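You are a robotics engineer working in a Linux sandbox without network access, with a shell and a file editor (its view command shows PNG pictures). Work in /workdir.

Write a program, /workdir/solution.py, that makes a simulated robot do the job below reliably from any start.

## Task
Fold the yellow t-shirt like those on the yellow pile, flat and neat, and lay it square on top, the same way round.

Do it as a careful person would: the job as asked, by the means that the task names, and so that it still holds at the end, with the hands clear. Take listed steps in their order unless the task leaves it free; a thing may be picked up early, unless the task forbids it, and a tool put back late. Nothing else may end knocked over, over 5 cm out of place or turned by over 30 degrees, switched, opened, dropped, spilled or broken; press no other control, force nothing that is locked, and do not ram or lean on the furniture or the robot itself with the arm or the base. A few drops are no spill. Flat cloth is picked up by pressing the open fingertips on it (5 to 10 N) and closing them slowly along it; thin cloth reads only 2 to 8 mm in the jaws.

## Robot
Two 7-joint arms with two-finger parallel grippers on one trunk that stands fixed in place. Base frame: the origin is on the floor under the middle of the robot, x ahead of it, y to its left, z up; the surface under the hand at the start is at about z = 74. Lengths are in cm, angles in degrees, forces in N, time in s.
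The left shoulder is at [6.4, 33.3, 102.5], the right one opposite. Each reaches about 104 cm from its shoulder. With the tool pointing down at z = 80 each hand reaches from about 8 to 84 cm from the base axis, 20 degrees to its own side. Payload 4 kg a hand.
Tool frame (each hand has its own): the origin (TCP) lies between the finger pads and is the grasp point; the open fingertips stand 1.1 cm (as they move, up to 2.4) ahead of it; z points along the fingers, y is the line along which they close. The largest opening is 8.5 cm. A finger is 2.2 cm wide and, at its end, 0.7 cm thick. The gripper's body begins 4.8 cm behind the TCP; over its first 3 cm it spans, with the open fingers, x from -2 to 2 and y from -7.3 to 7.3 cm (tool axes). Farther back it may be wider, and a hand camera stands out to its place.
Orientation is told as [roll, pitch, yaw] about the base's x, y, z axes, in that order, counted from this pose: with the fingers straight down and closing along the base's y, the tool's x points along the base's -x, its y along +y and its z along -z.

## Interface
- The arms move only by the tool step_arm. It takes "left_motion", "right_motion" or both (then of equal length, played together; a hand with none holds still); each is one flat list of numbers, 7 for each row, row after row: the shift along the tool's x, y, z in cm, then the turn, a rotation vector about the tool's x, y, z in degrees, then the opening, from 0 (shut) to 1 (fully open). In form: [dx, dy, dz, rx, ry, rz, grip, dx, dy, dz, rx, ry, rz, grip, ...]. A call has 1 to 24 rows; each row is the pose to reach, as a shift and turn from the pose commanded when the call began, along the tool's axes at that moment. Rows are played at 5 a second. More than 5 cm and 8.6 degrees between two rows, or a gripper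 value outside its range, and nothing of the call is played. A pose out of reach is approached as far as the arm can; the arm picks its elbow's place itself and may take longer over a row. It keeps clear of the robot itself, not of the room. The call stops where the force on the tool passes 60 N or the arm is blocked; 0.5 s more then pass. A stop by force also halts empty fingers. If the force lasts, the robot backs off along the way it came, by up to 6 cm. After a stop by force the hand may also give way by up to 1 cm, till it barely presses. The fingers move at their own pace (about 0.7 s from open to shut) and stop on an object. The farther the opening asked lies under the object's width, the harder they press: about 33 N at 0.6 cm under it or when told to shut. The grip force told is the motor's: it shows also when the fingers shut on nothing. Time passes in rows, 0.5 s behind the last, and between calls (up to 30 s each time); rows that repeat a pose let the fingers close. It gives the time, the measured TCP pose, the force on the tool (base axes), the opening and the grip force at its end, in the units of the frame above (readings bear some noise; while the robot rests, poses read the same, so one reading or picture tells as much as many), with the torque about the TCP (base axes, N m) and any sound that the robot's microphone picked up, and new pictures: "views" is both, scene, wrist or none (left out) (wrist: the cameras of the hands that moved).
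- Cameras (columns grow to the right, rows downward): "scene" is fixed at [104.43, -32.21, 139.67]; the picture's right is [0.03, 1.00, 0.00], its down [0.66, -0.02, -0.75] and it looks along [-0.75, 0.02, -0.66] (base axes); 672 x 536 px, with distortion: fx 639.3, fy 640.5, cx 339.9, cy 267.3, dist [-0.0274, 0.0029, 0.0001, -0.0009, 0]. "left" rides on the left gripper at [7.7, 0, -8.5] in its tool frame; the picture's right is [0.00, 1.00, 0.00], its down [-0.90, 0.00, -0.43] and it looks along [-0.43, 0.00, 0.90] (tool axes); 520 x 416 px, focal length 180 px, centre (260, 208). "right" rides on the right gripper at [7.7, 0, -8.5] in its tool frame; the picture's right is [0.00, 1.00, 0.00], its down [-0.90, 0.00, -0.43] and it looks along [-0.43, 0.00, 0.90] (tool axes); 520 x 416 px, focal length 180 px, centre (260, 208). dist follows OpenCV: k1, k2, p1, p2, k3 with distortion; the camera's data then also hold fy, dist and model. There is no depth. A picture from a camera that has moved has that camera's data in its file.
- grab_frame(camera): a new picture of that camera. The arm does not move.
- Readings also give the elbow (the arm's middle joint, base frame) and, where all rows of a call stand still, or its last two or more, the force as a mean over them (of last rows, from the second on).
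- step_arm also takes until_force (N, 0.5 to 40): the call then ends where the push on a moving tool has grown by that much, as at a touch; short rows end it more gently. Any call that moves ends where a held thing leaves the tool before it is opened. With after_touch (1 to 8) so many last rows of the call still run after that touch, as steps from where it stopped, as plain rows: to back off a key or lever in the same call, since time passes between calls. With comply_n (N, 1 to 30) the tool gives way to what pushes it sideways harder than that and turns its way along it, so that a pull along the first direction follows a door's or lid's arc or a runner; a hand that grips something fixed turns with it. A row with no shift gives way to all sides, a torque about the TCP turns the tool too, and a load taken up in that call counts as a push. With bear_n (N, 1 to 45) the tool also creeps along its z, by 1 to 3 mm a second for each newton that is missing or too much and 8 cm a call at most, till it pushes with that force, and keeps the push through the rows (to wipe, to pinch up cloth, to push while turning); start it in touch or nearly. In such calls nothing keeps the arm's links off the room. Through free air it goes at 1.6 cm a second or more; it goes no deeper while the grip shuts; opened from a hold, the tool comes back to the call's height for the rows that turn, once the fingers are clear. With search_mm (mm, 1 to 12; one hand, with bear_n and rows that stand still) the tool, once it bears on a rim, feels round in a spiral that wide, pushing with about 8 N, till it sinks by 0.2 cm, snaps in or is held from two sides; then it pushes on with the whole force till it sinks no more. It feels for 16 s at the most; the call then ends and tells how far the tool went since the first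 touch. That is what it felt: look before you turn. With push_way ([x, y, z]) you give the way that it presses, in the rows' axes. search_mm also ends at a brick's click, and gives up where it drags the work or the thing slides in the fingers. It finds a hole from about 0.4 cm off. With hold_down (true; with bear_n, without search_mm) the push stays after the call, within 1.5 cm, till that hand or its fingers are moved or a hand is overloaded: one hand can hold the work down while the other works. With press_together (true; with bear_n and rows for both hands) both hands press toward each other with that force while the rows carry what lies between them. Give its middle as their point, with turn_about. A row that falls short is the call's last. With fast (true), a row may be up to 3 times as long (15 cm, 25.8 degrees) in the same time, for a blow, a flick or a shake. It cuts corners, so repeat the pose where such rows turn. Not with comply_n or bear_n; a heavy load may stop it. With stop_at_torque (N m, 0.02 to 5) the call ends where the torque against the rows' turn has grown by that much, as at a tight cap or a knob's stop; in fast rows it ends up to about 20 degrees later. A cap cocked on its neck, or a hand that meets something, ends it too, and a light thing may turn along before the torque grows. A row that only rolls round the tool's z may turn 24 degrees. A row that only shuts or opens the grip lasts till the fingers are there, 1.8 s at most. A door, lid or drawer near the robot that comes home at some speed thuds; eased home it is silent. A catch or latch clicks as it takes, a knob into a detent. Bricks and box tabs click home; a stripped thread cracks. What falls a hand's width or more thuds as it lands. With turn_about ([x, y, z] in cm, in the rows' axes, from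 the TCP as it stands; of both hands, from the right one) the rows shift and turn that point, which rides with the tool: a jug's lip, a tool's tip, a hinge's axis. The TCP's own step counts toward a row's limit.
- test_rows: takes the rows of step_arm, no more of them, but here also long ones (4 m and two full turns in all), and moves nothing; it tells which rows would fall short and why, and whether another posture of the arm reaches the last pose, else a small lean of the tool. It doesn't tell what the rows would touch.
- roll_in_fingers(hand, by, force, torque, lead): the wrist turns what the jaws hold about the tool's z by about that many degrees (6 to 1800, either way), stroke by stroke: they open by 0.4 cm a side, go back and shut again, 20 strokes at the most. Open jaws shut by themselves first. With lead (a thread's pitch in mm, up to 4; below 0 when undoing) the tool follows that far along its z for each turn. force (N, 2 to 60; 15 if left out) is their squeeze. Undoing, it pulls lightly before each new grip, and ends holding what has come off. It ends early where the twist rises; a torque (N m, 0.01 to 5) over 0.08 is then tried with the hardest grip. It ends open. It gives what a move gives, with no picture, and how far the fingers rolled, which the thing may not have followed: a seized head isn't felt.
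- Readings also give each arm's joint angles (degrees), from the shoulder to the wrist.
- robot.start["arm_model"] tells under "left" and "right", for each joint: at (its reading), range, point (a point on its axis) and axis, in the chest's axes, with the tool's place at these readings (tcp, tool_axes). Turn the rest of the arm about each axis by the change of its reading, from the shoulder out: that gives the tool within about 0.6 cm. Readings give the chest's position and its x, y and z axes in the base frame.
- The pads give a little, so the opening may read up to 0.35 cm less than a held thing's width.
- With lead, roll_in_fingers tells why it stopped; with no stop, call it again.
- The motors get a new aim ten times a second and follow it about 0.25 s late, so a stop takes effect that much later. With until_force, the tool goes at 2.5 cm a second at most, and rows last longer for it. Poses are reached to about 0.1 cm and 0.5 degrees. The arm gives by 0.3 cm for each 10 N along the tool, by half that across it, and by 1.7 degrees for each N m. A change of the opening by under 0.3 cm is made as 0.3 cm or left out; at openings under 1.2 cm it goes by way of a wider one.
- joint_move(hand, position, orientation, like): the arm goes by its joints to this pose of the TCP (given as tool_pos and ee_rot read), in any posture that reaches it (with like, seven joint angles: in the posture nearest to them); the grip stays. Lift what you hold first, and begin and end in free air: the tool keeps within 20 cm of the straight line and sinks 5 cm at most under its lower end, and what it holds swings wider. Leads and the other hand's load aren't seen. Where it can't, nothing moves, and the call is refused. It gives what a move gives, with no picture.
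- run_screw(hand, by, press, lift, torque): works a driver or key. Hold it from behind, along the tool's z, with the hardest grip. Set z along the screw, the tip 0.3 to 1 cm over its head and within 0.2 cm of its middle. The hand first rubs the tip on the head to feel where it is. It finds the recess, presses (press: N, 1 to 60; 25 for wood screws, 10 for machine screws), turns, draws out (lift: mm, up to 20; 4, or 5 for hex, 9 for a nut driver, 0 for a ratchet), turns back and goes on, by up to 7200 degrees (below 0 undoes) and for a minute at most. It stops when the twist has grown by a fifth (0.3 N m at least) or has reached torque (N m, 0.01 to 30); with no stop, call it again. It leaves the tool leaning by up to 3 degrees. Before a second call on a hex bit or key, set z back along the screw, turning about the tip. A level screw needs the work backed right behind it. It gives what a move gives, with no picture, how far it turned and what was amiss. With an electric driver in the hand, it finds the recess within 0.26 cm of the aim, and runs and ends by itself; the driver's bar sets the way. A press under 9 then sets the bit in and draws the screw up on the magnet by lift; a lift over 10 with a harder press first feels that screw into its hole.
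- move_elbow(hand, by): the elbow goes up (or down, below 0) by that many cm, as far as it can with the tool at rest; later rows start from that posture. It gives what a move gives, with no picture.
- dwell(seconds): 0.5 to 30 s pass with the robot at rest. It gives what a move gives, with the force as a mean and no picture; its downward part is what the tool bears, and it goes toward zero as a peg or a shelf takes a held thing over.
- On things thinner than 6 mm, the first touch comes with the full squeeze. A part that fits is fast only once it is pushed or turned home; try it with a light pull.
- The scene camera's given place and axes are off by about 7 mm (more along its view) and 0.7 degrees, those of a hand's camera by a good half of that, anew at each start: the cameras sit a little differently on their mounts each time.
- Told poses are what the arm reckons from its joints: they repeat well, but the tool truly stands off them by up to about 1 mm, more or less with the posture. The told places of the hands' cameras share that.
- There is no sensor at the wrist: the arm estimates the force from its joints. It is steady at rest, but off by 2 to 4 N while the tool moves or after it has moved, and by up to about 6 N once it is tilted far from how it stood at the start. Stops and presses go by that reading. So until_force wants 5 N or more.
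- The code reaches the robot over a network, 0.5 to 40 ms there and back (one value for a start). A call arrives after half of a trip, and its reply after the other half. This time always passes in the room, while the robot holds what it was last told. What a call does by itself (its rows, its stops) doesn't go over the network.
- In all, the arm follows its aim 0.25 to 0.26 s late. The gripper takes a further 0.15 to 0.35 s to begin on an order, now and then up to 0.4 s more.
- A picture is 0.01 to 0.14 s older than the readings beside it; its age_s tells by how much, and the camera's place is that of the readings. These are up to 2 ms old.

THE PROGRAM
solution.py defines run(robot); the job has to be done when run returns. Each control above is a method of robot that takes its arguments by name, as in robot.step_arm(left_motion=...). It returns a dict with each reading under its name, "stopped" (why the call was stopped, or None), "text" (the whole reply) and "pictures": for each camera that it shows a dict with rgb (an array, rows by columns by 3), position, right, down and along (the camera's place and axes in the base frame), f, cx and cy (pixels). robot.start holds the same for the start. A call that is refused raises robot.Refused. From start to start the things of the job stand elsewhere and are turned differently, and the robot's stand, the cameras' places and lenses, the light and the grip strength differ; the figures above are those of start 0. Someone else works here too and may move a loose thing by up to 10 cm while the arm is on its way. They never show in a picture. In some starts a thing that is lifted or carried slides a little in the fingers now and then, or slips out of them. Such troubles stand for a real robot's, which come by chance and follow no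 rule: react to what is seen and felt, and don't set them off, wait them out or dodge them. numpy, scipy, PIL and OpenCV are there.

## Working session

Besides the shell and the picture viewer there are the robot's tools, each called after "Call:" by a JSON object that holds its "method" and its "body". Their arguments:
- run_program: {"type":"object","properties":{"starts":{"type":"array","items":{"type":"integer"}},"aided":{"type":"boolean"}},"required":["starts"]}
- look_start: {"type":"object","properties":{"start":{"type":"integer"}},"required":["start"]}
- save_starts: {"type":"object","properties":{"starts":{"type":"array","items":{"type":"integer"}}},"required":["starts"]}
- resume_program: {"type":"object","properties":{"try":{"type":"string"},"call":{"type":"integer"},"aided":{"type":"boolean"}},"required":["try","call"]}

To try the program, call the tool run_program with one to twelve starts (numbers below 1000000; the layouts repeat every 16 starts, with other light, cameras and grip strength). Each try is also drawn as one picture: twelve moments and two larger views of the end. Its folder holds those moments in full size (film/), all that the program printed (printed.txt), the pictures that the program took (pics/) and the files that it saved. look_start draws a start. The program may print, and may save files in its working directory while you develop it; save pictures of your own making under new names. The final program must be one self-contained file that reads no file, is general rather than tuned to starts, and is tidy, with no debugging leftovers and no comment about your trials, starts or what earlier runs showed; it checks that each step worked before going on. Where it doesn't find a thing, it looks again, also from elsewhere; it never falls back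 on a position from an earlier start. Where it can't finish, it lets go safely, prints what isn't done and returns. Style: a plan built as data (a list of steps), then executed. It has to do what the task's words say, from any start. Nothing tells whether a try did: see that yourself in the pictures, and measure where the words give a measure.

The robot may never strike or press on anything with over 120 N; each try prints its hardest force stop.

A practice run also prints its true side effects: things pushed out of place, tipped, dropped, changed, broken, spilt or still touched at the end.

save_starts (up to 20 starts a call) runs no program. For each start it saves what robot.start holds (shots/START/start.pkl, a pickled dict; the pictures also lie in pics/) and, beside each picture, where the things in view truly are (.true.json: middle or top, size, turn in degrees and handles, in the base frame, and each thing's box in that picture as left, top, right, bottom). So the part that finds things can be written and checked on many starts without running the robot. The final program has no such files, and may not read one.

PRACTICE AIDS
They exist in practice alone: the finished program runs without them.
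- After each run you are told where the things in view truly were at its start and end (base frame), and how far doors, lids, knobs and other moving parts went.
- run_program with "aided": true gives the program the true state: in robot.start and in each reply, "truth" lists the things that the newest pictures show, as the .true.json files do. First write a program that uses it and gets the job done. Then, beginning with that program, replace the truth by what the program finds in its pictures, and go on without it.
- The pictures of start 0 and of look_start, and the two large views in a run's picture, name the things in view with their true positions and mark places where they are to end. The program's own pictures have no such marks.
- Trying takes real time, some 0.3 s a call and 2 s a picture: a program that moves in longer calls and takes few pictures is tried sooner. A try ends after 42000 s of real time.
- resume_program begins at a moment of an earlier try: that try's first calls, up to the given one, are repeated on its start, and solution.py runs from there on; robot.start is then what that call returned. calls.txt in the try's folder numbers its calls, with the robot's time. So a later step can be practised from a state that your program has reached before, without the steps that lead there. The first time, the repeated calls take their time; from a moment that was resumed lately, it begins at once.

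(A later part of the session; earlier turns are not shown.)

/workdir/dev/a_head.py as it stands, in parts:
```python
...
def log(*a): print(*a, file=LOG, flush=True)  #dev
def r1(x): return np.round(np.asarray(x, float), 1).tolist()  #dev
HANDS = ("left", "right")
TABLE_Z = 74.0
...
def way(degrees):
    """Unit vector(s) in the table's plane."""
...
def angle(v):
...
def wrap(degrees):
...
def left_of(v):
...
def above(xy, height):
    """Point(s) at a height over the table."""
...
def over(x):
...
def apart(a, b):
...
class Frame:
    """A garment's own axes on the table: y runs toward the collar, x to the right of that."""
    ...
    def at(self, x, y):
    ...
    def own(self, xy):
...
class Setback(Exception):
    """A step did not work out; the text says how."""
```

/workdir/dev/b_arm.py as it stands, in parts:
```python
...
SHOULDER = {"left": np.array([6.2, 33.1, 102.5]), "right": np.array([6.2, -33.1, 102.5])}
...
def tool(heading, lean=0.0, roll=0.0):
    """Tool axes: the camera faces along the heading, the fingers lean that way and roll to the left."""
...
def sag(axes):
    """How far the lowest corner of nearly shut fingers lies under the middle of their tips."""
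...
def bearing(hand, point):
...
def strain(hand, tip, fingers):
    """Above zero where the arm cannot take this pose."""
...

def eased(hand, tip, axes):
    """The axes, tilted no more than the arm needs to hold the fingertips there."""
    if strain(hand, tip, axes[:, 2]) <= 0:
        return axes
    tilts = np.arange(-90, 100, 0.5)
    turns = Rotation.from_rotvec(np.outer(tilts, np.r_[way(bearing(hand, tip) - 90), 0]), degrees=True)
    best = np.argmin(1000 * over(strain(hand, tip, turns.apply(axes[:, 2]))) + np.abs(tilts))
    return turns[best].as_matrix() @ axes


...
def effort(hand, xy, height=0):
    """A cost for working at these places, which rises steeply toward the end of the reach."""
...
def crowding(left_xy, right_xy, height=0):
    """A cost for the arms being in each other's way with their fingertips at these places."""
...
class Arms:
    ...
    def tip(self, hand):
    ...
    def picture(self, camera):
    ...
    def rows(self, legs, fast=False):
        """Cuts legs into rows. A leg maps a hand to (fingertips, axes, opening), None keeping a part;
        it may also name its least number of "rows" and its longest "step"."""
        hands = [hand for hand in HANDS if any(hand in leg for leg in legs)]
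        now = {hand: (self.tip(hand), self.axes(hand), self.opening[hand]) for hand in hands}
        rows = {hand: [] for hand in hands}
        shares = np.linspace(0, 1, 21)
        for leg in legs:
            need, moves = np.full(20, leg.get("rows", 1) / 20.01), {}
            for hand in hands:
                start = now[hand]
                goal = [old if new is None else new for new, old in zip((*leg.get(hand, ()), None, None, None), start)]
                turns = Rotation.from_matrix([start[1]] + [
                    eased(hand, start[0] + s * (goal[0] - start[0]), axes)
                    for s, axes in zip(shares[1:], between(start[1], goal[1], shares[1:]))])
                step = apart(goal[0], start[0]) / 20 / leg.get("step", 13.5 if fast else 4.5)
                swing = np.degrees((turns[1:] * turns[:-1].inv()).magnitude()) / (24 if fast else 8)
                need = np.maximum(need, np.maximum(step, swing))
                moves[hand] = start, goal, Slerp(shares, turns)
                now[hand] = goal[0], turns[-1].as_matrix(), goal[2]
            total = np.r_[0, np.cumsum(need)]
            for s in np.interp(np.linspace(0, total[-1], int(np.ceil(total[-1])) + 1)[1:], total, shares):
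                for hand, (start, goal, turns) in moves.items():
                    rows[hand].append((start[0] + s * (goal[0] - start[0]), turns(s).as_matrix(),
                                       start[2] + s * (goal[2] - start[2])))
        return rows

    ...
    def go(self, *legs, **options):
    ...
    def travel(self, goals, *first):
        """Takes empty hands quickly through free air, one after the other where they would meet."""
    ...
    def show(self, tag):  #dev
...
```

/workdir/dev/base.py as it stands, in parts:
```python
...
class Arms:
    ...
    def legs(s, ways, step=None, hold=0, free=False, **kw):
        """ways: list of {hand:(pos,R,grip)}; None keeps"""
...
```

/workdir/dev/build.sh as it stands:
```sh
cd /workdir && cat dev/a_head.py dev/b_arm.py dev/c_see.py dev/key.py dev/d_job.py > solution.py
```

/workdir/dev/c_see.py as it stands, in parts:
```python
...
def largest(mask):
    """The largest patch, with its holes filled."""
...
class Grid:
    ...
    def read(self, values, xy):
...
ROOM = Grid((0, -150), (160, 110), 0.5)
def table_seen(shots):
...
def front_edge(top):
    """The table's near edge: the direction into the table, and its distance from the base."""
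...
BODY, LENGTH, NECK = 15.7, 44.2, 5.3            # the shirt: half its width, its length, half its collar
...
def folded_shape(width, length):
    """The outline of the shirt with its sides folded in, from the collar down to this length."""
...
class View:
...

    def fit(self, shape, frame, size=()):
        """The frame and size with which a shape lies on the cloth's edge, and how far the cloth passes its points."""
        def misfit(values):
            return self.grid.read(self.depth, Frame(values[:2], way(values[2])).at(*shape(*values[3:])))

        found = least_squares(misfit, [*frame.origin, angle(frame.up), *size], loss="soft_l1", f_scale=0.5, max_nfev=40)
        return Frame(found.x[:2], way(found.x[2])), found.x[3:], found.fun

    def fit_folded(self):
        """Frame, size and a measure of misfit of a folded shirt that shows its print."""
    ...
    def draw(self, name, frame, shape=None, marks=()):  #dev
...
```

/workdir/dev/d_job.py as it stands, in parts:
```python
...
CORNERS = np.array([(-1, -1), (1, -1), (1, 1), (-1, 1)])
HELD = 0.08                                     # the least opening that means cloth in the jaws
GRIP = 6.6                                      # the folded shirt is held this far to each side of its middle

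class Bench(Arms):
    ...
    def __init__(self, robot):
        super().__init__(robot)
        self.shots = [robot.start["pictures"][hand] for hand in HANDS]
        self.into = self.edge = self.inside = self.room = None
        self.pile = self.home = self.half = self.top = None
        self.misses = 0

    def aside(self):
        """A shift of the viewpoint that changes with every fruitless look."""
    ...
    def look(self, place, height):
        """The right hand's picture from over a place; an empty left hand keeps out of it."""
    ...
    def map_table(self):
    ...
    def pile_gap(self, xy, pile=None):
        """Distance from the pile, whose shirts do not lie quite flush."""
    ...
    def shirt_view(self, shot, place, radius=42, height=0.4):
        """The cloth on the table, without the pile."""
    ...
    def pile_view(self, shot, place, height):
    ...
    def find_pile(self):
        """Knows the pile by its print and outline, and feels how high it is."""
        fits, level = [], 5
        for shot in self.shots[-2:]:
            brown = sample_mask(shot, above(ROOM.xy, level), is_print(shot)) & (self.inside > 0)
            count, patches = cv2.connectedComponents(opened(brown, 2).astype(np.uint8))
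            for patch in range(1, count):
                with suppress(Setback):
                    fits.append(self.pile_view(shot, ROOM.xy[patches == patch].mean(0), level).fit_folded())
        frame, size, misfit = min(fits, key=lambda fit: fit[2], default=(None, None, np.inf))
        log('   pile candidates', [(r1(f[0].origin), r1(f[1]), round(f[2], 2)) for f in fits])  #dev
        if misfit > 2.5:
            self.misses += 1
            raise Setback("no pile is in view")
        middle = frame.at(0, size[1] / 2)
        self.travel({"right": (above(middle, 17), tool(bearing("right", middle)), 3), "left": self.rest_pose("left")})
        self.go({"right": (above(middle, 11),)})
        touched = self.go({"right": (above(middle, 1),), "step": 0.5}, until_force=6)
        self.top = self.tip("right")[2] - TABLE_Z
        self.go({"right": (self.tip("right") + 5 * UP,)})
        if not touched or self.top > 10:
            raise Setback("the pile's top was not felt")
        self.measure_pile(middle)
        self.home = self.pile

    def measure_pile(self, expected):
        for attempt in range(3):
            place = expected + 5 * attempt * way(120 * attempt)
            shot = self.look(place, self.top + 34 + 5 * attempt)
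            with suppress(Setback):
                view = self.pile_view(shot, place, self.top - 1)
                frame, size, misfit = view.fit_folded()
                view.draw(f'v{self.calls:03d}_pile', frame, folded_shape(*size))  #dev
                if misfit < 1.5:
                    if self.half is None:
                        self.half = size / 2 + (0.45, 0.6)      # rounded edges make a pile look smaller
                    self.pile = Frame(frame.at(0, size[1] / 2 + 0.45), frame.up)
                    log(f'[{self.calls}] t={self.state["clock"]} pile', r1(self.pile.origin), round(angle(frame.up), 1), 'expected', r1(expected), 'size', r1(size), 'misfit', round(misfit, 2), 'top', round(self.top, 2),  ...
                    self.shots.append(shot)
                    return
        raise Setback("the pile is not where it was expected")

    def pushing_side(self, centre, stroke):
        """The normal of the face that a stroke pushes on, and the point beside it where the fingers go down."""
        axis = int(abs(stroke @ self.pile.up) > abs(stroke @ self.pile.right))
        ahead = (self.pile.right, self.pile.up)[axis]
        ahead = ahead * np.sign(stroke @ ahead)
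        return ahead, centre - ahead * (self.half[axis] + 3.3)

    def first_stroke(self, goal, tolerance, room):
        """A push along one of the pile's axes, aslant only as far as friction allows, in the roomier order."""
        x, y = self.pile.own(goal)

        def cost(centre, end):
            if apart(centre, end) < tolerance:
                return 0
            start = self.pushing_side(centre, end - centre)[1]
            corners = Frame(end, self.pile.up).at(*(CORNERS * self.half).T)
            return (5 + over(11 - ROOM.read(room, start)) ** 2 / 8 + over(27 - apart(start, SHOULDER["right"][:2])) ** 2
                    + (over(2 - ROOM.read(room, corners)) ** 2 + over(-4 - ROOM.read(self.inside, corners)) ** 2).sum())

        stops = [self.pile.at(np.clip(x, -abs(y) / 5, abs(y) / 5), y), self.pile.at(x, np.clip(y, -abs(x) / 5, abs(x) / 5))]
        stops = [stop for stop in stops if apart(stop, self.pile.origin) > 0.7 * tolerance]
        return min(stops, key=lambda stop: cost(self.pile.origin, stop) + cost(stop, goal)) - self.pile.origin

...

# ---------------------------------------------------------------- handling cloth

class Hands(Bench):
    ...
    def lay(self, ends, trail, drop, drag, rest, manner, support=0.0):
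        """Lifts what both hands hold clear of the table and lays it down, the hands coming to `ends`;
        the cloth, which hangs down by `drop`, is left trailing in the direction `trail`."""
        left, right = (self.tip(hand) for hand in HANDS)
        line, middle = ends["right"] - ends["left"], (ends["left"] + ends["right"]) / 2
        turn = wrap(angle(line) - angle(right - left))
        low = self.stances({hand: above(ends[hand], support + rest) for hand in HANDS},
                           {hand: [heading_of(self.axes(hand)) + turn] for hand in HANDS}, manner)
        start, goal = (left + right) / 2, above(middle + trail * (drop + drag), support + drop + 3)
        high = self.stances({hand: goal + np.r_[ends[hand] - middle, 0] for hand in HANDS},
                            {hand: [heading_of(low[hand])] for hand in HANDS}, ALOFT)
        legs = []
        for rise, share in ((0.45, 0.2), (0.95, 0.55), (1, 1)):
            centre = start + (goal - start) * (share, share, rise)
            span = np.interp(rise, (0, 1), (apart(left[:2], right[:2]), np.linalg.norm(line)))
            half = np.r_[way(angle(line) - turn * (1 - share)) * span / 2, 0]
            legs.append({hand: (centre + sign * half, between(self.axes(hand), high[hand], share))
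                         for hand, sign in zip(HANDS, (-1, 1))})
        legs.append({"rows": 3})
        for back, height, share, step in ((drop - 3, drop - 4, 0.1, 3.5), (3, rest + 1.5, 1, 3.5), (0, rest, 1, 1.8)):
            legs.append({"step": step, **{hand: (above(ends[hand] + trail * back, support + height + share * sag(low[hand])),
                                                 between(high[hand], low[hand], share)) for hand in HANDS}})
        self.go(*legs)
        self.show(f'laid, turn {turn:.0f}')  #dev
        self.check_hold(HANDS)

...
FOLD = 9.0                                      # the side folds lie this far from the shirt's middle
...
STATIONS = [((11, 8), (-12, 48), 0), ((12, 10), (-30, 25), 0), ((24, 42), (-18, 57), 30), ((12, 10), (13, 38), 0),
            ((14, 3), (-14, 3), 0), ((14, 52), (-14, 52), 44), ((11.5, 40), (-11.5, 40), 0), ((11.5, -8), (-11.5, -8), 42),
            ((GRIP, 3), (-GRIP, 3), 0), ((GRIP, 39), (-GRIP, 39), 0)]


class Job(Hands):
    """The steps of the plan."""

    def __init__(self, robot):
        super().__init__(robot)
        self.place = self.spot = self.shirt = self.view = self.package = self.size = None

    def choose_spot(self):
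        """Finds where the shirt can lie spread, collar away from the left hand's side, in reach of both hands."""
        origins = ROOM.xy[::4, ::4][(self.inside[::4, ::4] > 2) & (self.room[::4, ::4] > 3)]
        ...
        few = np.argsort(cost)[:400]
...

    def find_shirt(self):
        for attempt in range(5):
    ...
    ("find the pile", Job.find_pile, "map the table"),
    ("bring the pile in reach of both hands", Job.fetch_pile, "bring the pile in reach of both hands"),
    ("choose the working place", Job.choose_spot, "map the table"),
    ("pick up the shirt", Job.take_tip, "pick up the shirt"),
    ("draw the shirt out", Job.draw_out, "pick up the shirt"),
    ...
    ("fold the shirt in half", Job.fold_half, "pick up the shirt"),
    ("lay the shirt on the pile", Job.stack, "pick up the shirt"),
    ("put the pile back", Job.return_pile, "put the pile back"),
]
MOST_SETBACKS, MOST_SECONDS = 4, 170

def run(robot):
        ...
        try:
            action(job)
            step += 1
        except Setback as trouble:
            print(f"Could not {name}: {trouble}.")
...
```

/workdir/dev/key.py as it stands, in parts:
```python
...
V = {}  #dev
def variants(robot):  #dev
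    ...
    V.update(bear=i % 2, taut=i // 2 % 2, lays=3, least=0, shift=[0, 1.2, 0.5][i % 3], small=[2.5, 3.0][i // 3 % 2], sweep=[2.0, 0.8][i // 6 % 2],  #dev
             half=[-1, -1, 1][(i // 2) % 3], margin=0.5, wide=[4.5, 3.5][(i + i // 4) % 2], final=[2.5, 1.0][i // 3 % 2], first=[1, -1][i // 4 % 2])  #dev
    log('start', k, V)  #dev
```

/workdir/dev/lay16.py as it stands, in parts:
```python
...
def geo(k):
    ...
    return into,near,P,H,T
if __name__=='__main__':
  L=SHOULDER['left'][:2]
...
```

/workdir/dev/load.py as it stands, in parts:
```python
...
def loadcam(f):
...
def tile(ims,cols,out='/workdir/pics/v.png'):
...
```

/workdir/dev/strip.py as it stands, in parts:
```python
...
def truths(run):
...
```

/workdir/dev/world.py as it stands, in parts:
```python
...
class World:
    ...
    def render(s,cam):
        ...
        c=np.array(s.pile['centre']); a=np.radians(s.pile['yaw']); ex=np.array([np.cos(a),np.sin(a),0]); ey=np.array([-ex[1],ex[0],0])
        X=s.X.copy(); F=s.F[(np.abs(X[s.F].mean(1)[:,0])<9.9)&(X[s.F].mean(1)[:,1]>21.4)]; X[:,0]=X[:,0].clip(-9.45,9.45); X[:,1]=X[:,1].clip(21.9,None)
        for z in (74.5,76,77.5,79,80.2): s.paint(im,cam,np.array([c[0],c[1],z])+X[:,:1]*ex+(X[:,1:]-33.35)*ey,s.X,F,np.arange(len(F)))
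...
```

```bash
cd /workdir; cp -r dev /tmp/dev_backup_1; python3 - <<'EOF'
import re
p='dev/d_job.py'; s=open(p).read()
def sub(a,b,new):
    global s
    i=s.index(a); j=s.index(b,i); s=s[:i]+new+s[j:]

s=s.replace('''        self.pile = self.home = self.half = self.top = None
''','''        self.pile = self.home = self.half = self.top = None
''')
s=s.replace('''        self.measure_pile(middle)
        self.home = self.pile
''','''        self.half = None
        self.measure_pile(Frame(middle, frame.up))
        self.home = self.pile
''')
sub('    def measure_pile','    def pushing_side','''    def measure_pile(self, expected):
        """Finds the pile's middle and axes near the expected ones; the first time, also its size."""
        for attempt in range(3):
            place = expected.origin + 5 * attempt * way(120 * attempt)
            shot = self.look(place, self.top + 34 + 5 * attempt)
            with suppress(Setback):
                view = self.pile_view(shot, place, self.top - 1)
                if self.half is None:
                    frame, size, misfit = view.fit_folded()
                else:
                    size = 2 * (self.half - ROUNDING)
                    frame, _, misfit = view.fit(lambda: folded_shape(*size), Frame(expected.at(0, -self.half[1]), expected.up), most=4)
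                    misfit = np.median(np.abs(misfit))
                view.draw(f'v{self.calls:03d}_pile', frame, folded_shape(*size))  #dev
                if misfit < 1.5:
                    self.half, self.pile = size / 2 + ROUNDING, Frame(frame.at(0, size[1] / 2 + 0.45), frame.up)
                    log(f'[{self.calls}] t={self.state["clock"]} pile', r1(self.pile.origin), round(angle(frame.up), 1), 'expected', r1(expected.origin), 'size', r1(size), 'misfit', round(misfit, 2), 'top', round(self.top, 2), 'truth', [(t['centre'], wrap(t['yaw'] + 90)) for k, t in self.truths.items() if k != 'shirt'])  #dev
                    return
        raise Setback("the pile is not where it was expected")

''')
sub('    def first_stroke','# ---------------------------------------------------------------- handling cloth','''    def first_stroke(self, goal, room):
        """A push along one of the pile's axes, aslant only as far as friction allows, in the roomier order."""
        x, y = self.pile.own(goal)

        def cost(centre, end):
            if apart(centre, end) < PARKED:
                return 0
            start = self.pushing_side(centre, end - centre)[1]
            corners = Frame(end, self.pile.up).at(*(CORNERS * self.half).T)
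            return (5 + over(11 - ROOM.read(room, start)) ** 2 / 8 + over(27 - apart(start, SHOULDER["right"][:2])) ** 2 / 8
                    + (over(2 - ROOM.read(room, corners)) ** 2 + over(-4 - ROOM.read(self.inside, corners)) ** 2).sum())

        stops = [self.pile.at(np.clip(x, -abs(y) / 5, abs(y) / 5), y), self.pile.at(x, np.clip(y, -abs(x) / 5, abs(x) / 5))]
        least = min(3, max(apart(stop, self.pile.origin) for stop in stops))
        stops = [stop for stop in stops if apart(stop, self.pile.origin) >= least]
        return min(stops, key=lambda stop: cost(self.pile.origin, stop) + cost(stop, goal)) - self.pile.origin

    def push_pile(self, stroke):
        """Slides the pile with the fingertips on its lowest shirt; close to the shoulder the hand rolls aside."""
        ahead, start = self.pushing_side(self.pile.origin, stroke)
        end = start + 2.5 * ahead + stroke
        if abs(wrap(angle(ahead) - bearing("right", start))) > 125:
            axes = tool(angle(-ahead))
        else:
            choices = tool(angle(ahead), 10, np.array(sorted(range(-40, 41, 5), key=abs)))
            axes = choices[np.argmin(over(strain("right", above(start, 1.3), choices[..., 2]) + 0.3))]
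        opening, height = (4.5, 1.3) if abs(axes[2, 1]) < 0.2 else (2.5, 0.5 + sag(axes))
        log('   push', r1(self.pile.own(self.pile.origin + stroke)), 'from', r1(start), 'roll', round(np.degrees(np.arcsin(axes[2, 1]))), 'lean', round(np.degrees(np.arcsin(axes[2, 0]))))  #dev
        self.travel({"right": (above(start, self.top + 12), axes, opening)})
        self.go({"right": (above(start, self.top + 1.5), axes)})
        blocked = self.go({"right": (above(start, height), axes), "step": 0.5}, until_force=8)
        if blocked and self.tip("right")[2] > TABLE_Z + height + 0.7:
            raise Setback("there is no room for the fingers beside the pile")
        height = self.tip("right")[2] - TABLE_Z + 0.3 * blocked
        blocked = self.go({"right": (above(end, height), axes), "step": 0.5}, until_force=20)
        self.show(f'pushed, blocked {blocked}'); self.picture('scene')  #dev
        reached = self.tip("right")[:2]
        self.go({"right": (above(reached - 2 * ahead, height + 1),)}, {"right": (above(reached - 2 * ahead, self.top + 6),)})
        self.measure_pile(Frame(self.pile.origin + stroke + reached - end, self.pile.up))
        if blocked:
            raise Setback("the pile does not slide")

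    def move_pile(self, goal, shirt=None):
        """Slides the pile to a place, keeping clear of the shirt in a view."""
        room = self.room if shirt is None else np.minimum(self.room, 4 - shirt.grid.read(shirt.depth, ROOM.xy))
        for _ in range(6):
            if apart(self.pile.origin, goal) < PARKED:
                return
            self.push_pile(self.first_stroke(goal, room))
        raise Setback("the pile does not go where it is pushed")

    def return_pile(self):
        self.measure_pile(self.pile)
        self.move_pile(self.home.origin)
        if abs(wrap(angle(self.pile.up) - angle(self.home.up))) > 25:
            print("The pile stands turned against how it stood.")


''')
s=s.replace('''GRIP = 6.6   ''','''ROUNDING = np.array([0.45, 0.6])                # rounded edges make a pile look this much smaller on each side
PARKED = 2.0                                    # how near to its goal the pile is pushed
GRIP = 6.6   ''')
sub('    def choose_spot','    def find_shirt','''    def parkings(self):
        """Places for the pile where both hands reach over it, and their costs."""
        centres = ROOM.xy[::3, ::3][self.inside[::3, ::3] > 8]
        centres = np.r_[[self.pile.origin], centres[apart(centres, self.pile.origin) < 45]]
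        pile, (x, y) = Frame(centres, self.pile.up), self.pile.own(centres)
        corners = np.array([pile.at(*corner) for corner in CORNERS * self.half])
        cost = (over(apart(pile.at(-GRIP, self.half[1] + 2), SHOULDER["left"][:2]) - 100) ** 2 / 2
                + over(26 - apart(pile.at(0, -self.half[1] - 3.3), SHOULDER["right"][:2])) ** 2 / 12
                + over(11.5 - ROOM.read(self.inside, centres)) ** 2 / 2
                + (over(3 - ROOM.read(self.room, corners)) ** 2).sum(0)
                + np.hypot(x, y) / 20 + (np.hypot(x, y) > 0) + (np.minimum(np.abs(x), np.abs(y)) > np.hypot(x, y) / 5))
        best = np.argsort(cost)[:120]
        return centres[best], cost[best]

    def spots(self):
        """Places where the shirt can lie spread in reach of both hands, the pile aside, and their costs."""
        origins = ROOM.xy[::4, ::4][(self.inside[::4, ::4] > 2) & (self.room[::4, ::4] > 3)]
        origins = origins[apart(origins, SHOULDER["left"][:2]) < 110]
        ups = way(angle(self.pile.up) + np.arange(-180, -19, 5))
        spots = Frame(np.repeat(origins, len(ups), 0), np.tile(ups, (len(origins), 1)))
        cost = (sum(effort(hand, spots.at(*at), height) for *ats, height in STATIONS for hand, at in zip(HANDS, ats)) / 3
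                + cramping(spots, SPREAD + HAND_ROOM, lambda xy: ROOM.read(self.room, xy))
                + 2 * cramping(spots, SPREAD, lambda xy: ROOM.read(self.inside, xy)))
        best = np.argsort(cost)[:2500]
        spots = Frame(spots.origin[best], spots.up[best])
        return spots, cost[best] + sum(crowding(spots.at(*left), spots.at(*right), height) for left, right, height in STATIONS) / 3

    def choose_places(self):
        """Chooses where to work on the shirt, where the pile takes it, and where the pile waits until then."""
        self.view = self.shirt_view(self.shots[-1], self.pile.origin + 25 * left_of(self.into), 60, 1.5)
        self.place = self.view.centre
        (spots, spot_cost), (centres, parking_cost) = self.spots(), self.parkings()
        parked = Frame(centres, self.pile.up)
        early = (cramping(spots, SPREAD + HAND_ROOM, lambda xy: self.pile_gap(xy[:, None], parked))
                 + over(2 - self.pile_gap(self.view.rim[::6, None], parked).min(0)) ** 2 / 2)
        late = (cramping(spots, HALVED[V['half']], lambda xy: self.pile_gap(xy[:, None], parked))
                + cramping(spots, SPREAD + HAND_ROOM, self.pile_gap)[:, None])
        cost = spot_cost[:, None] + parking_cost + np.minimum(early, late)
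        best = spot, parking = np.unravel_index(np.argmin(cost), cost.shape)
        self.spot, self.parking = Frame(spots.origin[spot], spots.up[spot]), centres[parking]
        self.waiting = self.parking if early[best] < late[best] else self.pile.origin
        uv = lambda p: r1([(p - SHOULDER["left"][:2]) @ -left_of(self.into), p @ self.into - self.edge])  #dev
        log(f'   PLACES spot {uv(self.spot.origin)} up {wrap(angle(self.spot.up) - angle(self.into)):.0f} cost {spot_cost[spot]:.1f}; pile {uv(self.pile.origin)} to {uv(self.parking)} own {r1(self.pile.own(self.parking))} cost {parking_cost[parking]:.1f} reach {apart(parked.at(-GRIP, self.half[1] + 2)[parking], SHOULDER["left"][:2]):.0f}; early {early[best]:.1f} late {late[best]:.1f}')  #dev

    def clear_place(self):
        self.move_pile(self.waiting, self.view)

    def fetch_pile(self):
        self.measure_pile(self.pile)
        self.move_pile(self.parking, self.view)

''')
s=s.replace('''            ((GRIP, 3), (-GRIP, 3), 0), ((GRIP, 39), (-GRIP, 39), 0)]
''','''            ((GRIP, 3), (-GRIP, 3), 0), ((GRIP, 39), (-GRIP, 39), 0)]
# Points of the shirt's right half and the free room that each needs.
SPREAD = [(0, 0, 3), (BODY, 0, 3), (BODY, 15, 3), (22.5, 34, 1.5), (12, 42, 3), (0, LENGTH, 3), (4, 15, 3), (7, 29, 3)]
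HAND_ROOM = [(14, 2, 7.5), (11.5, 40, 7.5)]
HALVED = {1: [(FOLD, 0, 3), (FOLD, 11, 3), (FOLD, 22, 3), (0, 11, 3), (GRIP, 20, 7.5)],
          -1: [(FOLD, 44, 3), (FOLD, 33, 3), (FOLD, 22, 3), (0, 33, 3), (GRIP, 24, 7.5)]}


def cramping(frames, needs, room):
    """A cost for shirts in these frames lacking the free room that they need."""
    return sum(over(need - room(frames.at(sign * x, y))) ** 2 / 4 for x, y, need in needs for sign in (-1, 1))
''')
s=s.replace('''        self.place = self.spot = self.shirt = self.view = self.package = self.size = None
''','''        self.place = self.spot = self.parking = self.waiting = None
        self.shirt = self.view = self.package = self.size = None
''')
sub('    ("bring the pile in reach','    ("pick up the shirt", Job','''    ("choose the working place", Job.choose_places, "map the table"),
    ("clear the working place", Job.clear_place, "clear the working place"),
''')
s=s.replace('''    ("lay the shirt on the pile"''','''    ("bring the pile in reach of both hands", Job.fetch_pile, "bring the pile in reach of both hands"),
    ("lay the shirt on the pile"''')
open(p,'w').write(s)

p='dev/c_see.py'; s=open(p).read()
s=s.replace("def fit(self, shape, frame, size=()):","def fit(self, shape, frame, size=(), most=np.inf):")
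s=s.replace("return self.grid.read(self.depth, Frame(values[:2], way(values[2])).at(*shape(*values[3:])))","return np.minimum(self.grid.read(self.depth, Frame(values[:2], way(values[2])).at(*shape(*values[3:]))), most)")
open(p,'w').write(s)
p='dev/world.py'; s=open(p).read()
s=s.replace("X[:,0]=X[:,0].clip(-9.45,9.45); X[:,1]=X[:,1].clip(21.9,None)","X[:,0]=X[:,0].clip(-8.6,8.6); X[:,1]=X[:,1].clip(22.8,43.8)")
open(p,'w').write(s)
p='dev/key.py'; s=open(p).read()
s=s.replace("half=[-1, -1, 1][(i // 2) % 3]","half=-1 if k in (1, 3, 5, 13, 14, 8) else 1")
open(p,'w').write(s)
EOF
cat > dev/mall.sh <<'EOF'
cd /workdir
(OMP_NUM_THREADS=1 python3 dev/mockrun.py 0 1 2 3 4 5 6 7 > /tmp/o1 2>&1 & OMP_NUM_THREADS=1 python3 dev/mockrun.py 8 9 10 11 12 13 14 15 > /tmp/o2 2>&1; wait); cat /tmp/o1 /tmp/o2 | uniq -w 22 | cut -c1-170
for k in $(seq 0 15); do echo $k $(grep -ho "PLACES.*" /tmp/mr/$k/log.txt | cut -c8-) pushes $(grep -c "   push " /tmp/mr/$k/log.txt) $(grep -o "roll -\?[1-9][0-9]* lean" /tmp/mr/$k/log.txt | cut -d' ' -f2) $(grep "TIGHT\|FLIP" /tmp/mr/$k/log.txt | sed 's/TIGHT /T/'); done
EOF
bash dev/build.sh; time bash dev/mall.sh
```

```text
The shirt lies folded on the pile.
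0 time 214 calls 148 short 0 gap 18 {}
The shirt lies folded on the pile.
1 time 256 calls 166 short 0 gap 19 {}
The shirt lies folded on the pile.
2 time 263 calls 153 short 0 gap 17 {}
The shirt lies folded on the pile.
3 time 231 calls 155 short 0 gap 17 {}
The shirt lies folded on the pile.
4 time 277 calls 158 short 0 gap 17 {}
The shirt lies folded on the pile.
5 time 236 calls 161 short 0 gap 15 {}
The shirt lies folded on the pile.
6 time 223 calls 135 short 0 gap 17 {}
The shirt lies folded on the pile.
7 time 275 calls 155 short 0 gap 17 {}
  MOCK: right row 16/24 short by 13.9 cm 12 deg at [ 95.  18. 126.] q=[30. 81. -6.  2.  1. 10.  5.]
Could not draw the shirt out: short.
  MOCK: right row 3/20 short by 0.8 cm 1 deg at [ 95.  20. 119.] q=[ 30.  81. -24.   2.  40.  -1. -15.]
  MOCK: right row 18/24 short by 12.2 cm 11 deg at [ 95.  18. 126.] q=[30. 80.  1.  2. -2. 10.  1.]
Could not draw the shirt out: short.
  MOCK: right row 3/20 short by 2.1 cm 2 deg at [ 96.  18. 119.] q=[ 30.  82. -22.   2.  14.  -1.   9.]
  MOCK: right row 1/19 short by 0.7 cm 1 deg at [ 95.  19. 118.] q=[ 30.  82. -26.   2.  20.  -1.   5.]
  MOCK: right row 4/4 short by 9.1 cm 8 deg at [94. 19. 78.] q=[ 31. 106. -14.   2.  -3.   4.  17.]
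  MOCK: gripper body at the table right
  MOCK: right presses 124 N call 58
  MOCK: gripper body at the table right
  MOCK: right presses 124 N call 59
Could not pick up the shirt: short.
  MOCK: right row 1/6 short by 3.1 cm 3 deg at [90. 19. 70.] q=[ 33. 109. -83.   2. -14.   1.  96.]
  MOCK: gripper body at the table right
  MOCK: right presses 134 N call 59
  MOCK: gripper body at the table right
  MOCK: right presses 134 N call 60
  MOCK: right row 1/6 short by 1.1 cm 1 deg at [89. 22. 70.] q=[ 33. 109. -92.   2. -21.   2. 113.]
  MOCK: gripper body at the table right
  MOCK: right presses 133 N call 60
  MOCK: gripper body at the table right
  MOCK: right presses 133 N call 61
  MOCK: gripper body at the table right
  MOCK: right presses 133 N call 61
  MOCK: gripper body at the table right
  MOCK: right presses 131 N call 61
  MOCK: right row 3/5 short by 0.5 cm 1 deg at [88. 23. 70.] q=[ 33. 109. -91.   2. -33.   2. 123.]
  MOCK: gripper body at the table right
  MOCK: right presses 129 N call 61
  MOCK: gripper body at the table right
  MOCK: right presses 129 N call 62
  MOCK: gripper body at the table right
  MOCK: right presses 56 N call 62
  MOCK: gripper body at the table right
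  MOCK: joint_move right
  MOCK: right row 4/4 short by 1.4 cm 1 deg at [94. 19. 78.] q=[ 31. 103.   8.   2.  26.  -0. -34.]
  MOCK: gripper body at the table right
Could not pick up the shirt: short.
  MOCK: right row 1/6 short by 1.4 cm 1 deg at [93. 18. 77.] q=[ 30. 103.  11.   2.  22.  -0. -33.]
  MOCK: gripper body at the table right
  MOCK: right row 1/6 short by 1.5 cm 1 deg at [93. 18. 76.] q=[ 30. 104.  15.   2.  19.  -0. -34.]
  MOCK: gripper body at the table right
  MOCK: right presses 30 N call 70
  MOCK: gripper body at the table right
  MOCK: right presses 30 N call 71
  MOCK: right row 1/6 short by 1.6 cm 1 deg at [93. 18. 75.] q=[ 30. 105.  22.   2.  15.   0. -37.]
  MOCK: gripper body at the table right
  MOCK: right presses 60 N call 71
  MOCK: gripper body at the table right
  MOCK: right presses 60 N call 72
  MOCK: gripper body at the table right
  MOCK: right row 4/4 short by 6.2 cm 5 deg at [94. 19. 78.] q=[ 31. 105. -33.   2.  13.   2.  19.]
  MOCK: gripper body at the table right
  MOCK: right presses 54 N call 75
  MOCK: gripper body at the table right
  MOCK: right presses 54 N call 76
Could not pick up the shirt: short.
  MOCK: gripper body at the table right
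  MOCK: right presses 55 N call 76
  MOCK: gripper body at the table right
  MOCK: right presses 55 N call 76
  MOCK: gripper body at the table right
  MOCK: right presses 53 N call 76
  MOCK: gripper body at the table right
  MOCK: right presses 51 N call 76
  MOCK: gripper body at the table right
Not done: pick up the shirt; draw the shirt out; open the shirt out; spread the shirt face down; fold in one side; fold in the other side; fold the shirt in half; bring t
8 time 128 calls 88 short 15 gap 36 {}
The shirt lies folded on the pile.
9 time 286 calls 177 short 0 gap 16 {}
  MOCK: right presses 33 N call 23
The shirt lies folded on the pile.
10 time 254 calls 147 short 0 gap 18 {}
The shirt lies folded on the pile.
11 time 229 calls 150 short 0 gap 17 {}
The shirt lies folded on the pile.
12 time 271 calls 154 short 0 gap 16 {}
The shirt lies folded on the pile.
13 time 262 calls 172 short 0 gap 18 {}
The shirt lies folded on the pile.
14 time 225 calls 133 short 0 gap 16 {}
The shirt lies folded on the pile.
15 time 269 calls 158 short 0 gap 17 {}
0 spot [-23.1, 25.9] up -93 cost 3.3; pile [36.9, 20.2] to [32.0, 11.0] own [-1.8, -10.2] cost 1.7 reach 100; early 1.0 late 0.0 pushes 2 5
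1 spot [-20.9, 27.2] up -96 cost 3.1; pile [49.6, 30.7] to [33.8, 11.6] own [-12.0, -21.7] cost 3.4 reach 101; early 0.7 late 0.2 pushes 4 10
2 spot [-15.2, 26.2] up -94 cost 2.9; pile [47.6, 27.0] to [22.1, 11.7] own [-12.7, -26.8] cost 3.6 reach 101; early 138.1 late 0.0 pushes 4
3 spot [-20.9, 24.4] up -91 cost 3.4; pile [43.3, 35.3] to [35.9, 11.5] own [-4.7, -24.5] cost 2.8 reach 101; early 0.0 late 0.0 pushes 2 15
4 spot [-19.7, 22.5] up -87 cost 3.9; pile [51.8, 34.9] to [29.2, 11.0] own [-25.6, -20.7] cost 3.8 reach 100; early 44.9 late 0.0 pushes 4 10
5 spot [-18.3, 21.6] up -88 cost 3.7; pile [45.8, 24.0] to [42.9, 12.5] own [-7.8, -8.8] cost 2.6 reach 100; early 0.2 late 0.0 pushes 4 T45 3.3
6 spot [-22.9, 25.0] up -90 cost 3.4; pile [35.4, 29.2] to [35.6, 14.8] own [-2.3, -14.2] cost 1.8 reach 100; early 0.1 late 0.1 pushes 2 25
7 spot [-20.9, 22.0] up -88 cost 4.4; pile [49.2, 23.8] to [15.8, 9.7] own [-27.6, -23.5] cost 5.7 reach 101; early 140.9 late 0.0 pushes 4
8 spot [31.9, 44.9] up -176 cost 12.0; pile [55.5, 19.9] to [68.2, 19.1] own [12.7, -0.5] cost 1.6 reach 99; early 0.0 late 20.8 pushes 2 -5 FLIPPED right [11.3, 69.5, -91.9, 44.4, -86.0, -71.8, 152.3]
9 spot [-19.7, 19.6] up -84 cost 3.8; pile [57.3, 34.6] to [19.6, 11.8] own [-38.3, -21.9] cost 4.3 reach 100; early 140.9 late 0.0 pushes 4 -10
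10 spot [36.3, 45.5] up -170 cost 6.5; pile [81.3, 18.3] to [62.5, 20.2] own [-18.6, -2.8] cost 1.9 reach 100; early 26.6 late 0.0 pushes 3 -5
11 spot [-14.6, 29.1] up -94 cost 2.9; pile [46.3, 28.9] to [31.0, 10.3] own [-4.3, -23.7] cost 2.9 reach 100; early 41.3 late 0.0 pushes 2
12 spot [-18.0, 23.0] up -91 cost 4.1; pile [43.9, 30.8] to [20.0, 10.6] own [-21.8, -22.4] cost 3.9 reach 100; early 154.0 late 0.0 pushes 4 -10
13 spot [-24.5, 25.2] up -91 cost 3.4; pile [44.7, 34.1] to [33.1, 14.9] own [-13.1, -18.3] cost 3.2 reach 100; early 0.0 late 0.0 pushes 4 -30
14 spot [-16.1, 24.5] up -92 cost 4.8; pile [60.2, 22.9] to [42.6, 11.7] own [-20.8, -1.6] cost 2.2 reach 101; early 5.9 late 0.1 pushes 2
15 spot [-26.5, 25.2] up -92 cost 4.0; pile [20.0, 34.6] to [30.6, 11.2] own [21.3, -14.3] cost 3.6 reach 101; early 0.8 late 62.3 pushes 4
real	3m10.451s
user	6m11.525s
sys	0m1.735s
```

```bash
cd /workdir; python3 - <<'EOF'
p='dev/d_job.py'; s=open(p).read()
s=s.replace('''                + cramping(spots, SPREAD + HAND_ROOM, lambda xy: ROOM.read(self.room, xy))
''','''                + effort("right", spots.at(15, 1), 50) / 10
                + cramping(spots, SPREAD + HAND_ROOM, lambda xy: ROOM.read(self.room, xy))
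''')
s=s.replace('''        legs.append({"rows": 3})
''','''        legs.append({"rows": 3})
        if support: self.go(*legs); legs = []; self.picture('scene'); self.show('hanging')  #dev
''')
s=s.replace('''            action(job)
''','''            action(job)
            if step > 3: job.picture('scene')  #dev
''')
s=s.replace("MOST_SETBACKS, MOST_SECONDS = 4, 170","MOST_SETBACKS, MOST_SECONDS = 4, 200")
open(p,'w').write(s)
p='dev/b_arm.py'; s=open(p).read()
s=s.replace('''def eased(hand''','''def within_reach(hand, tip):
    """The point, drawn in level toward the shoulder if the stretched arm does not come so far."""
    out = tip - SHOULDER[hand]
    share = min(1, np.sqrt(over(104 ** 2 - out[2] ** 2)) / np.linalg.norm(out[:2]))
    return SHOULDER[hand] + out * (share, share, 1)


def eased(hand''')
s=s.replace('''None, None, None), start)]
''','''None, None, None), start)]
                goal[0] = within_reach(hand, goal[0])
''')
open(p,'w').write(s)
EOF
bash dev/build.sh
cat > /tmp/plan_real.py <<'EOF'
import sys,os,glob,pickle,json
exec(open('/workdir/dev/lay16.py').read().split("if __name__")[0])
os.chdir('/tmp/mr')
exec(open('/workdir/dev/key.py').read()); exec(open('/workdir/dev/d_job.py').read())
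log=print
ims=[]
for d in sorted(glob.glob('/workdir/runs/005_start*'),key=lambda d:int(d.split('start')[-1])):
    k=int(d.split('start')[-1])
    class R: start=pickle.load(open(f'/workdir/shots/{k}/start.pkl','rb'))
    log=lambda *a:None
    variants(R); j=Job(R); log=print
    j.into,near=front_edge(largest(table_seen(j.shots))); j.edge=near+1.2
    j.shots+=[loadcam(glob.glob(d+f'/pics/*_{h}.png')[0] if 0 else d+f'/pics/00{i}_{h}.png') for i,h in ((2,'left'),(3,'right'))]
    j.map_table(); _,_,P,H,T=geo(k)
    j.pile=Frame(np.array(P[0]['centre'][:2]),way(P[0]['yaw']+90)); j.half=np.array([9.45,11.45]); j.top=6.2
    print(k,end=' '); j.choose_places()
    im=np.zeros(ROOM.xy.shape[:2]+(3,),np.uint8); im[j.inside>0]=(120,160,120); im[j.room<0]=(160,60,40)
    px=lambda p:((p-ROOM.low)*2)[...,::-1].astype(np.int32)
    for f,c in ((j.pile,(0,200,255)),(Frame(j.parking,j.pile.up),(0,0,255))): cv2.polylines(im,[px(f.at(*(CORNERS*j.half).T))],True,c,2)
    Hf=[(0,0),(15.7,0),(15.7,29.5),(22,27.4),(26,35.6),(14.2,41.9),(5.3,44.8),(0,42.8)]; PP=np.array(Hf+[(-x,y) for x,y in Hf[::-1]])
    cv2.polylines(im,[px(j.spot.at(*PP.T))],True,(255,255,255),1); cv2.polylines(im,[px(j.view.rim)],True,(0,255,255),1)
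    for h in HANDS: cv2.circle(im,tuple(map(int,px(SHOULDER[h][:2]))),6,(255,0,255),-1)
    im=im[::-1,::-1][40:,60:460].copy(); cv2.putText(im,str(k),(5,25),0,.8,(255,255,255),2); ims.append(im)
tile(ims,4)
EOF
python3 /tmp/plan_real.py; python3 dev/mockrun.py 8 | cut -c1-150 | head -20; grep PLACES /tmp/mr/8/log.txt
```

```text
0    PLACES spot [-23.1, 25.9] up -93 cost 3.3; pile [36.7, 19.5] to [32.0, 11.0] own [-1.8, -9.5] cost 1.6 reach 100; early 1.0 late 0.0
1    PLACES spot [-20.9, 24.4] up -90 cost 3.2; pile [49.5, 30.0] to [35.9, 11.5] own [-9.9, -20.6] cost 3.7 reach 101; early 0.1 late 0.0
2    PLACES spot [-15.2, 26.2] up -94 cost 2.9; pile [47.2, 26.4] to [22.1, 11.7] own [-12.8, -26.1] cost 3.5 reach 100; early 133.4 late 0.0
3    PLACES spot [-20.9, 24.4] up -92 cost 3.1; pile [43.3, 34.5] to [35.9, 11.5] own [-4.7, -23.7] cost 2.6 reach 100; early 0.0 late 0.0
4    PLACES spot [-19.7, 22.5] up -88 cost 3.8; pile [51.9, 34.1] to [31.3, 11.0] own [-23.5, -20.3] cost 3.7 reach 100; early 25.2 late 0.0
5    PLACES spot [-18.3, 21.6] up -88 cost 3.6; pile [46.1, 23.3] to [42.9, 12.5] own [-7.8, -8.1] cost 2.6 reach 100; early 2.2 late 0.0
6    PLACES spot [-22.9, 25.0] up -90 cost 3.4; pile [35.6, 28.5] to [35.6, 14.8] own [-2.3, -13.5] cost 1.7 reach 100; early 0.2 late 0.1
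8    PLACES spot [35.9, 44.9] up -176 cost 12.0; pile [55.5, 19.2] to [71.1, 16.0] own [15.7, -2.7] cost 1.8 reach 99; early 0.2 late 21.9
9    PLACES spot [-16.9, 22.4] up -88 cost 3.8; pile [57.3, 33.9] to [21.7, 11.8] own [-36.2, -21.2] cost 4.2 reach 100; early 132.5 late 0.0
10    PLACES spot [40.3, 45.5] up -170 cost 6.4; pile [81.1, 17.6] to [65.5, 18.8] own [-15.3, -2.8] cost 1.8 reach 100; early 29.9 late 0.1
13    PLACES spot [-21.7, 25.2] up -91 cost 3.0; pile [44.8, 33.4] to [35.2, 14.9] own [-10.9, -17.8] cost 3.4 reach 101; early 0.8 late 0.0
15    PLACES spot [-26.6, 22.3] up -86 cost 3.7; pile [19.6, 34.0] to [32.7, 11.2] own [23.0, -12.5] cost 4.0 reach 101; early 0.0 late 55.8
  MOCK: right presses 33 N call 36
  MOCK: right presses 78 N call 36
  MOCK: right presses 93 N call 36
  MOCK: right presses 108 N call 36
  MOCK: right presses 108 N call 37
  MOCK: right presses 107 N call 37
  MOCK: right presses 105 N call 37
  MOCK: right presses 103 N call 37
  MOCK: right presses 33 N call 37
The shirt lies folded on the pile.
8 time 247 calls 173 short 0 gap 17 {}
   PLACES spot [35.9, 44.9] up -176 cost 12.0; pile [55.5, 19.9] to [71.1, 17.5] own [15.7, -2.0] cost 1.9 reach 100; early 0.2 late 22.2
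```

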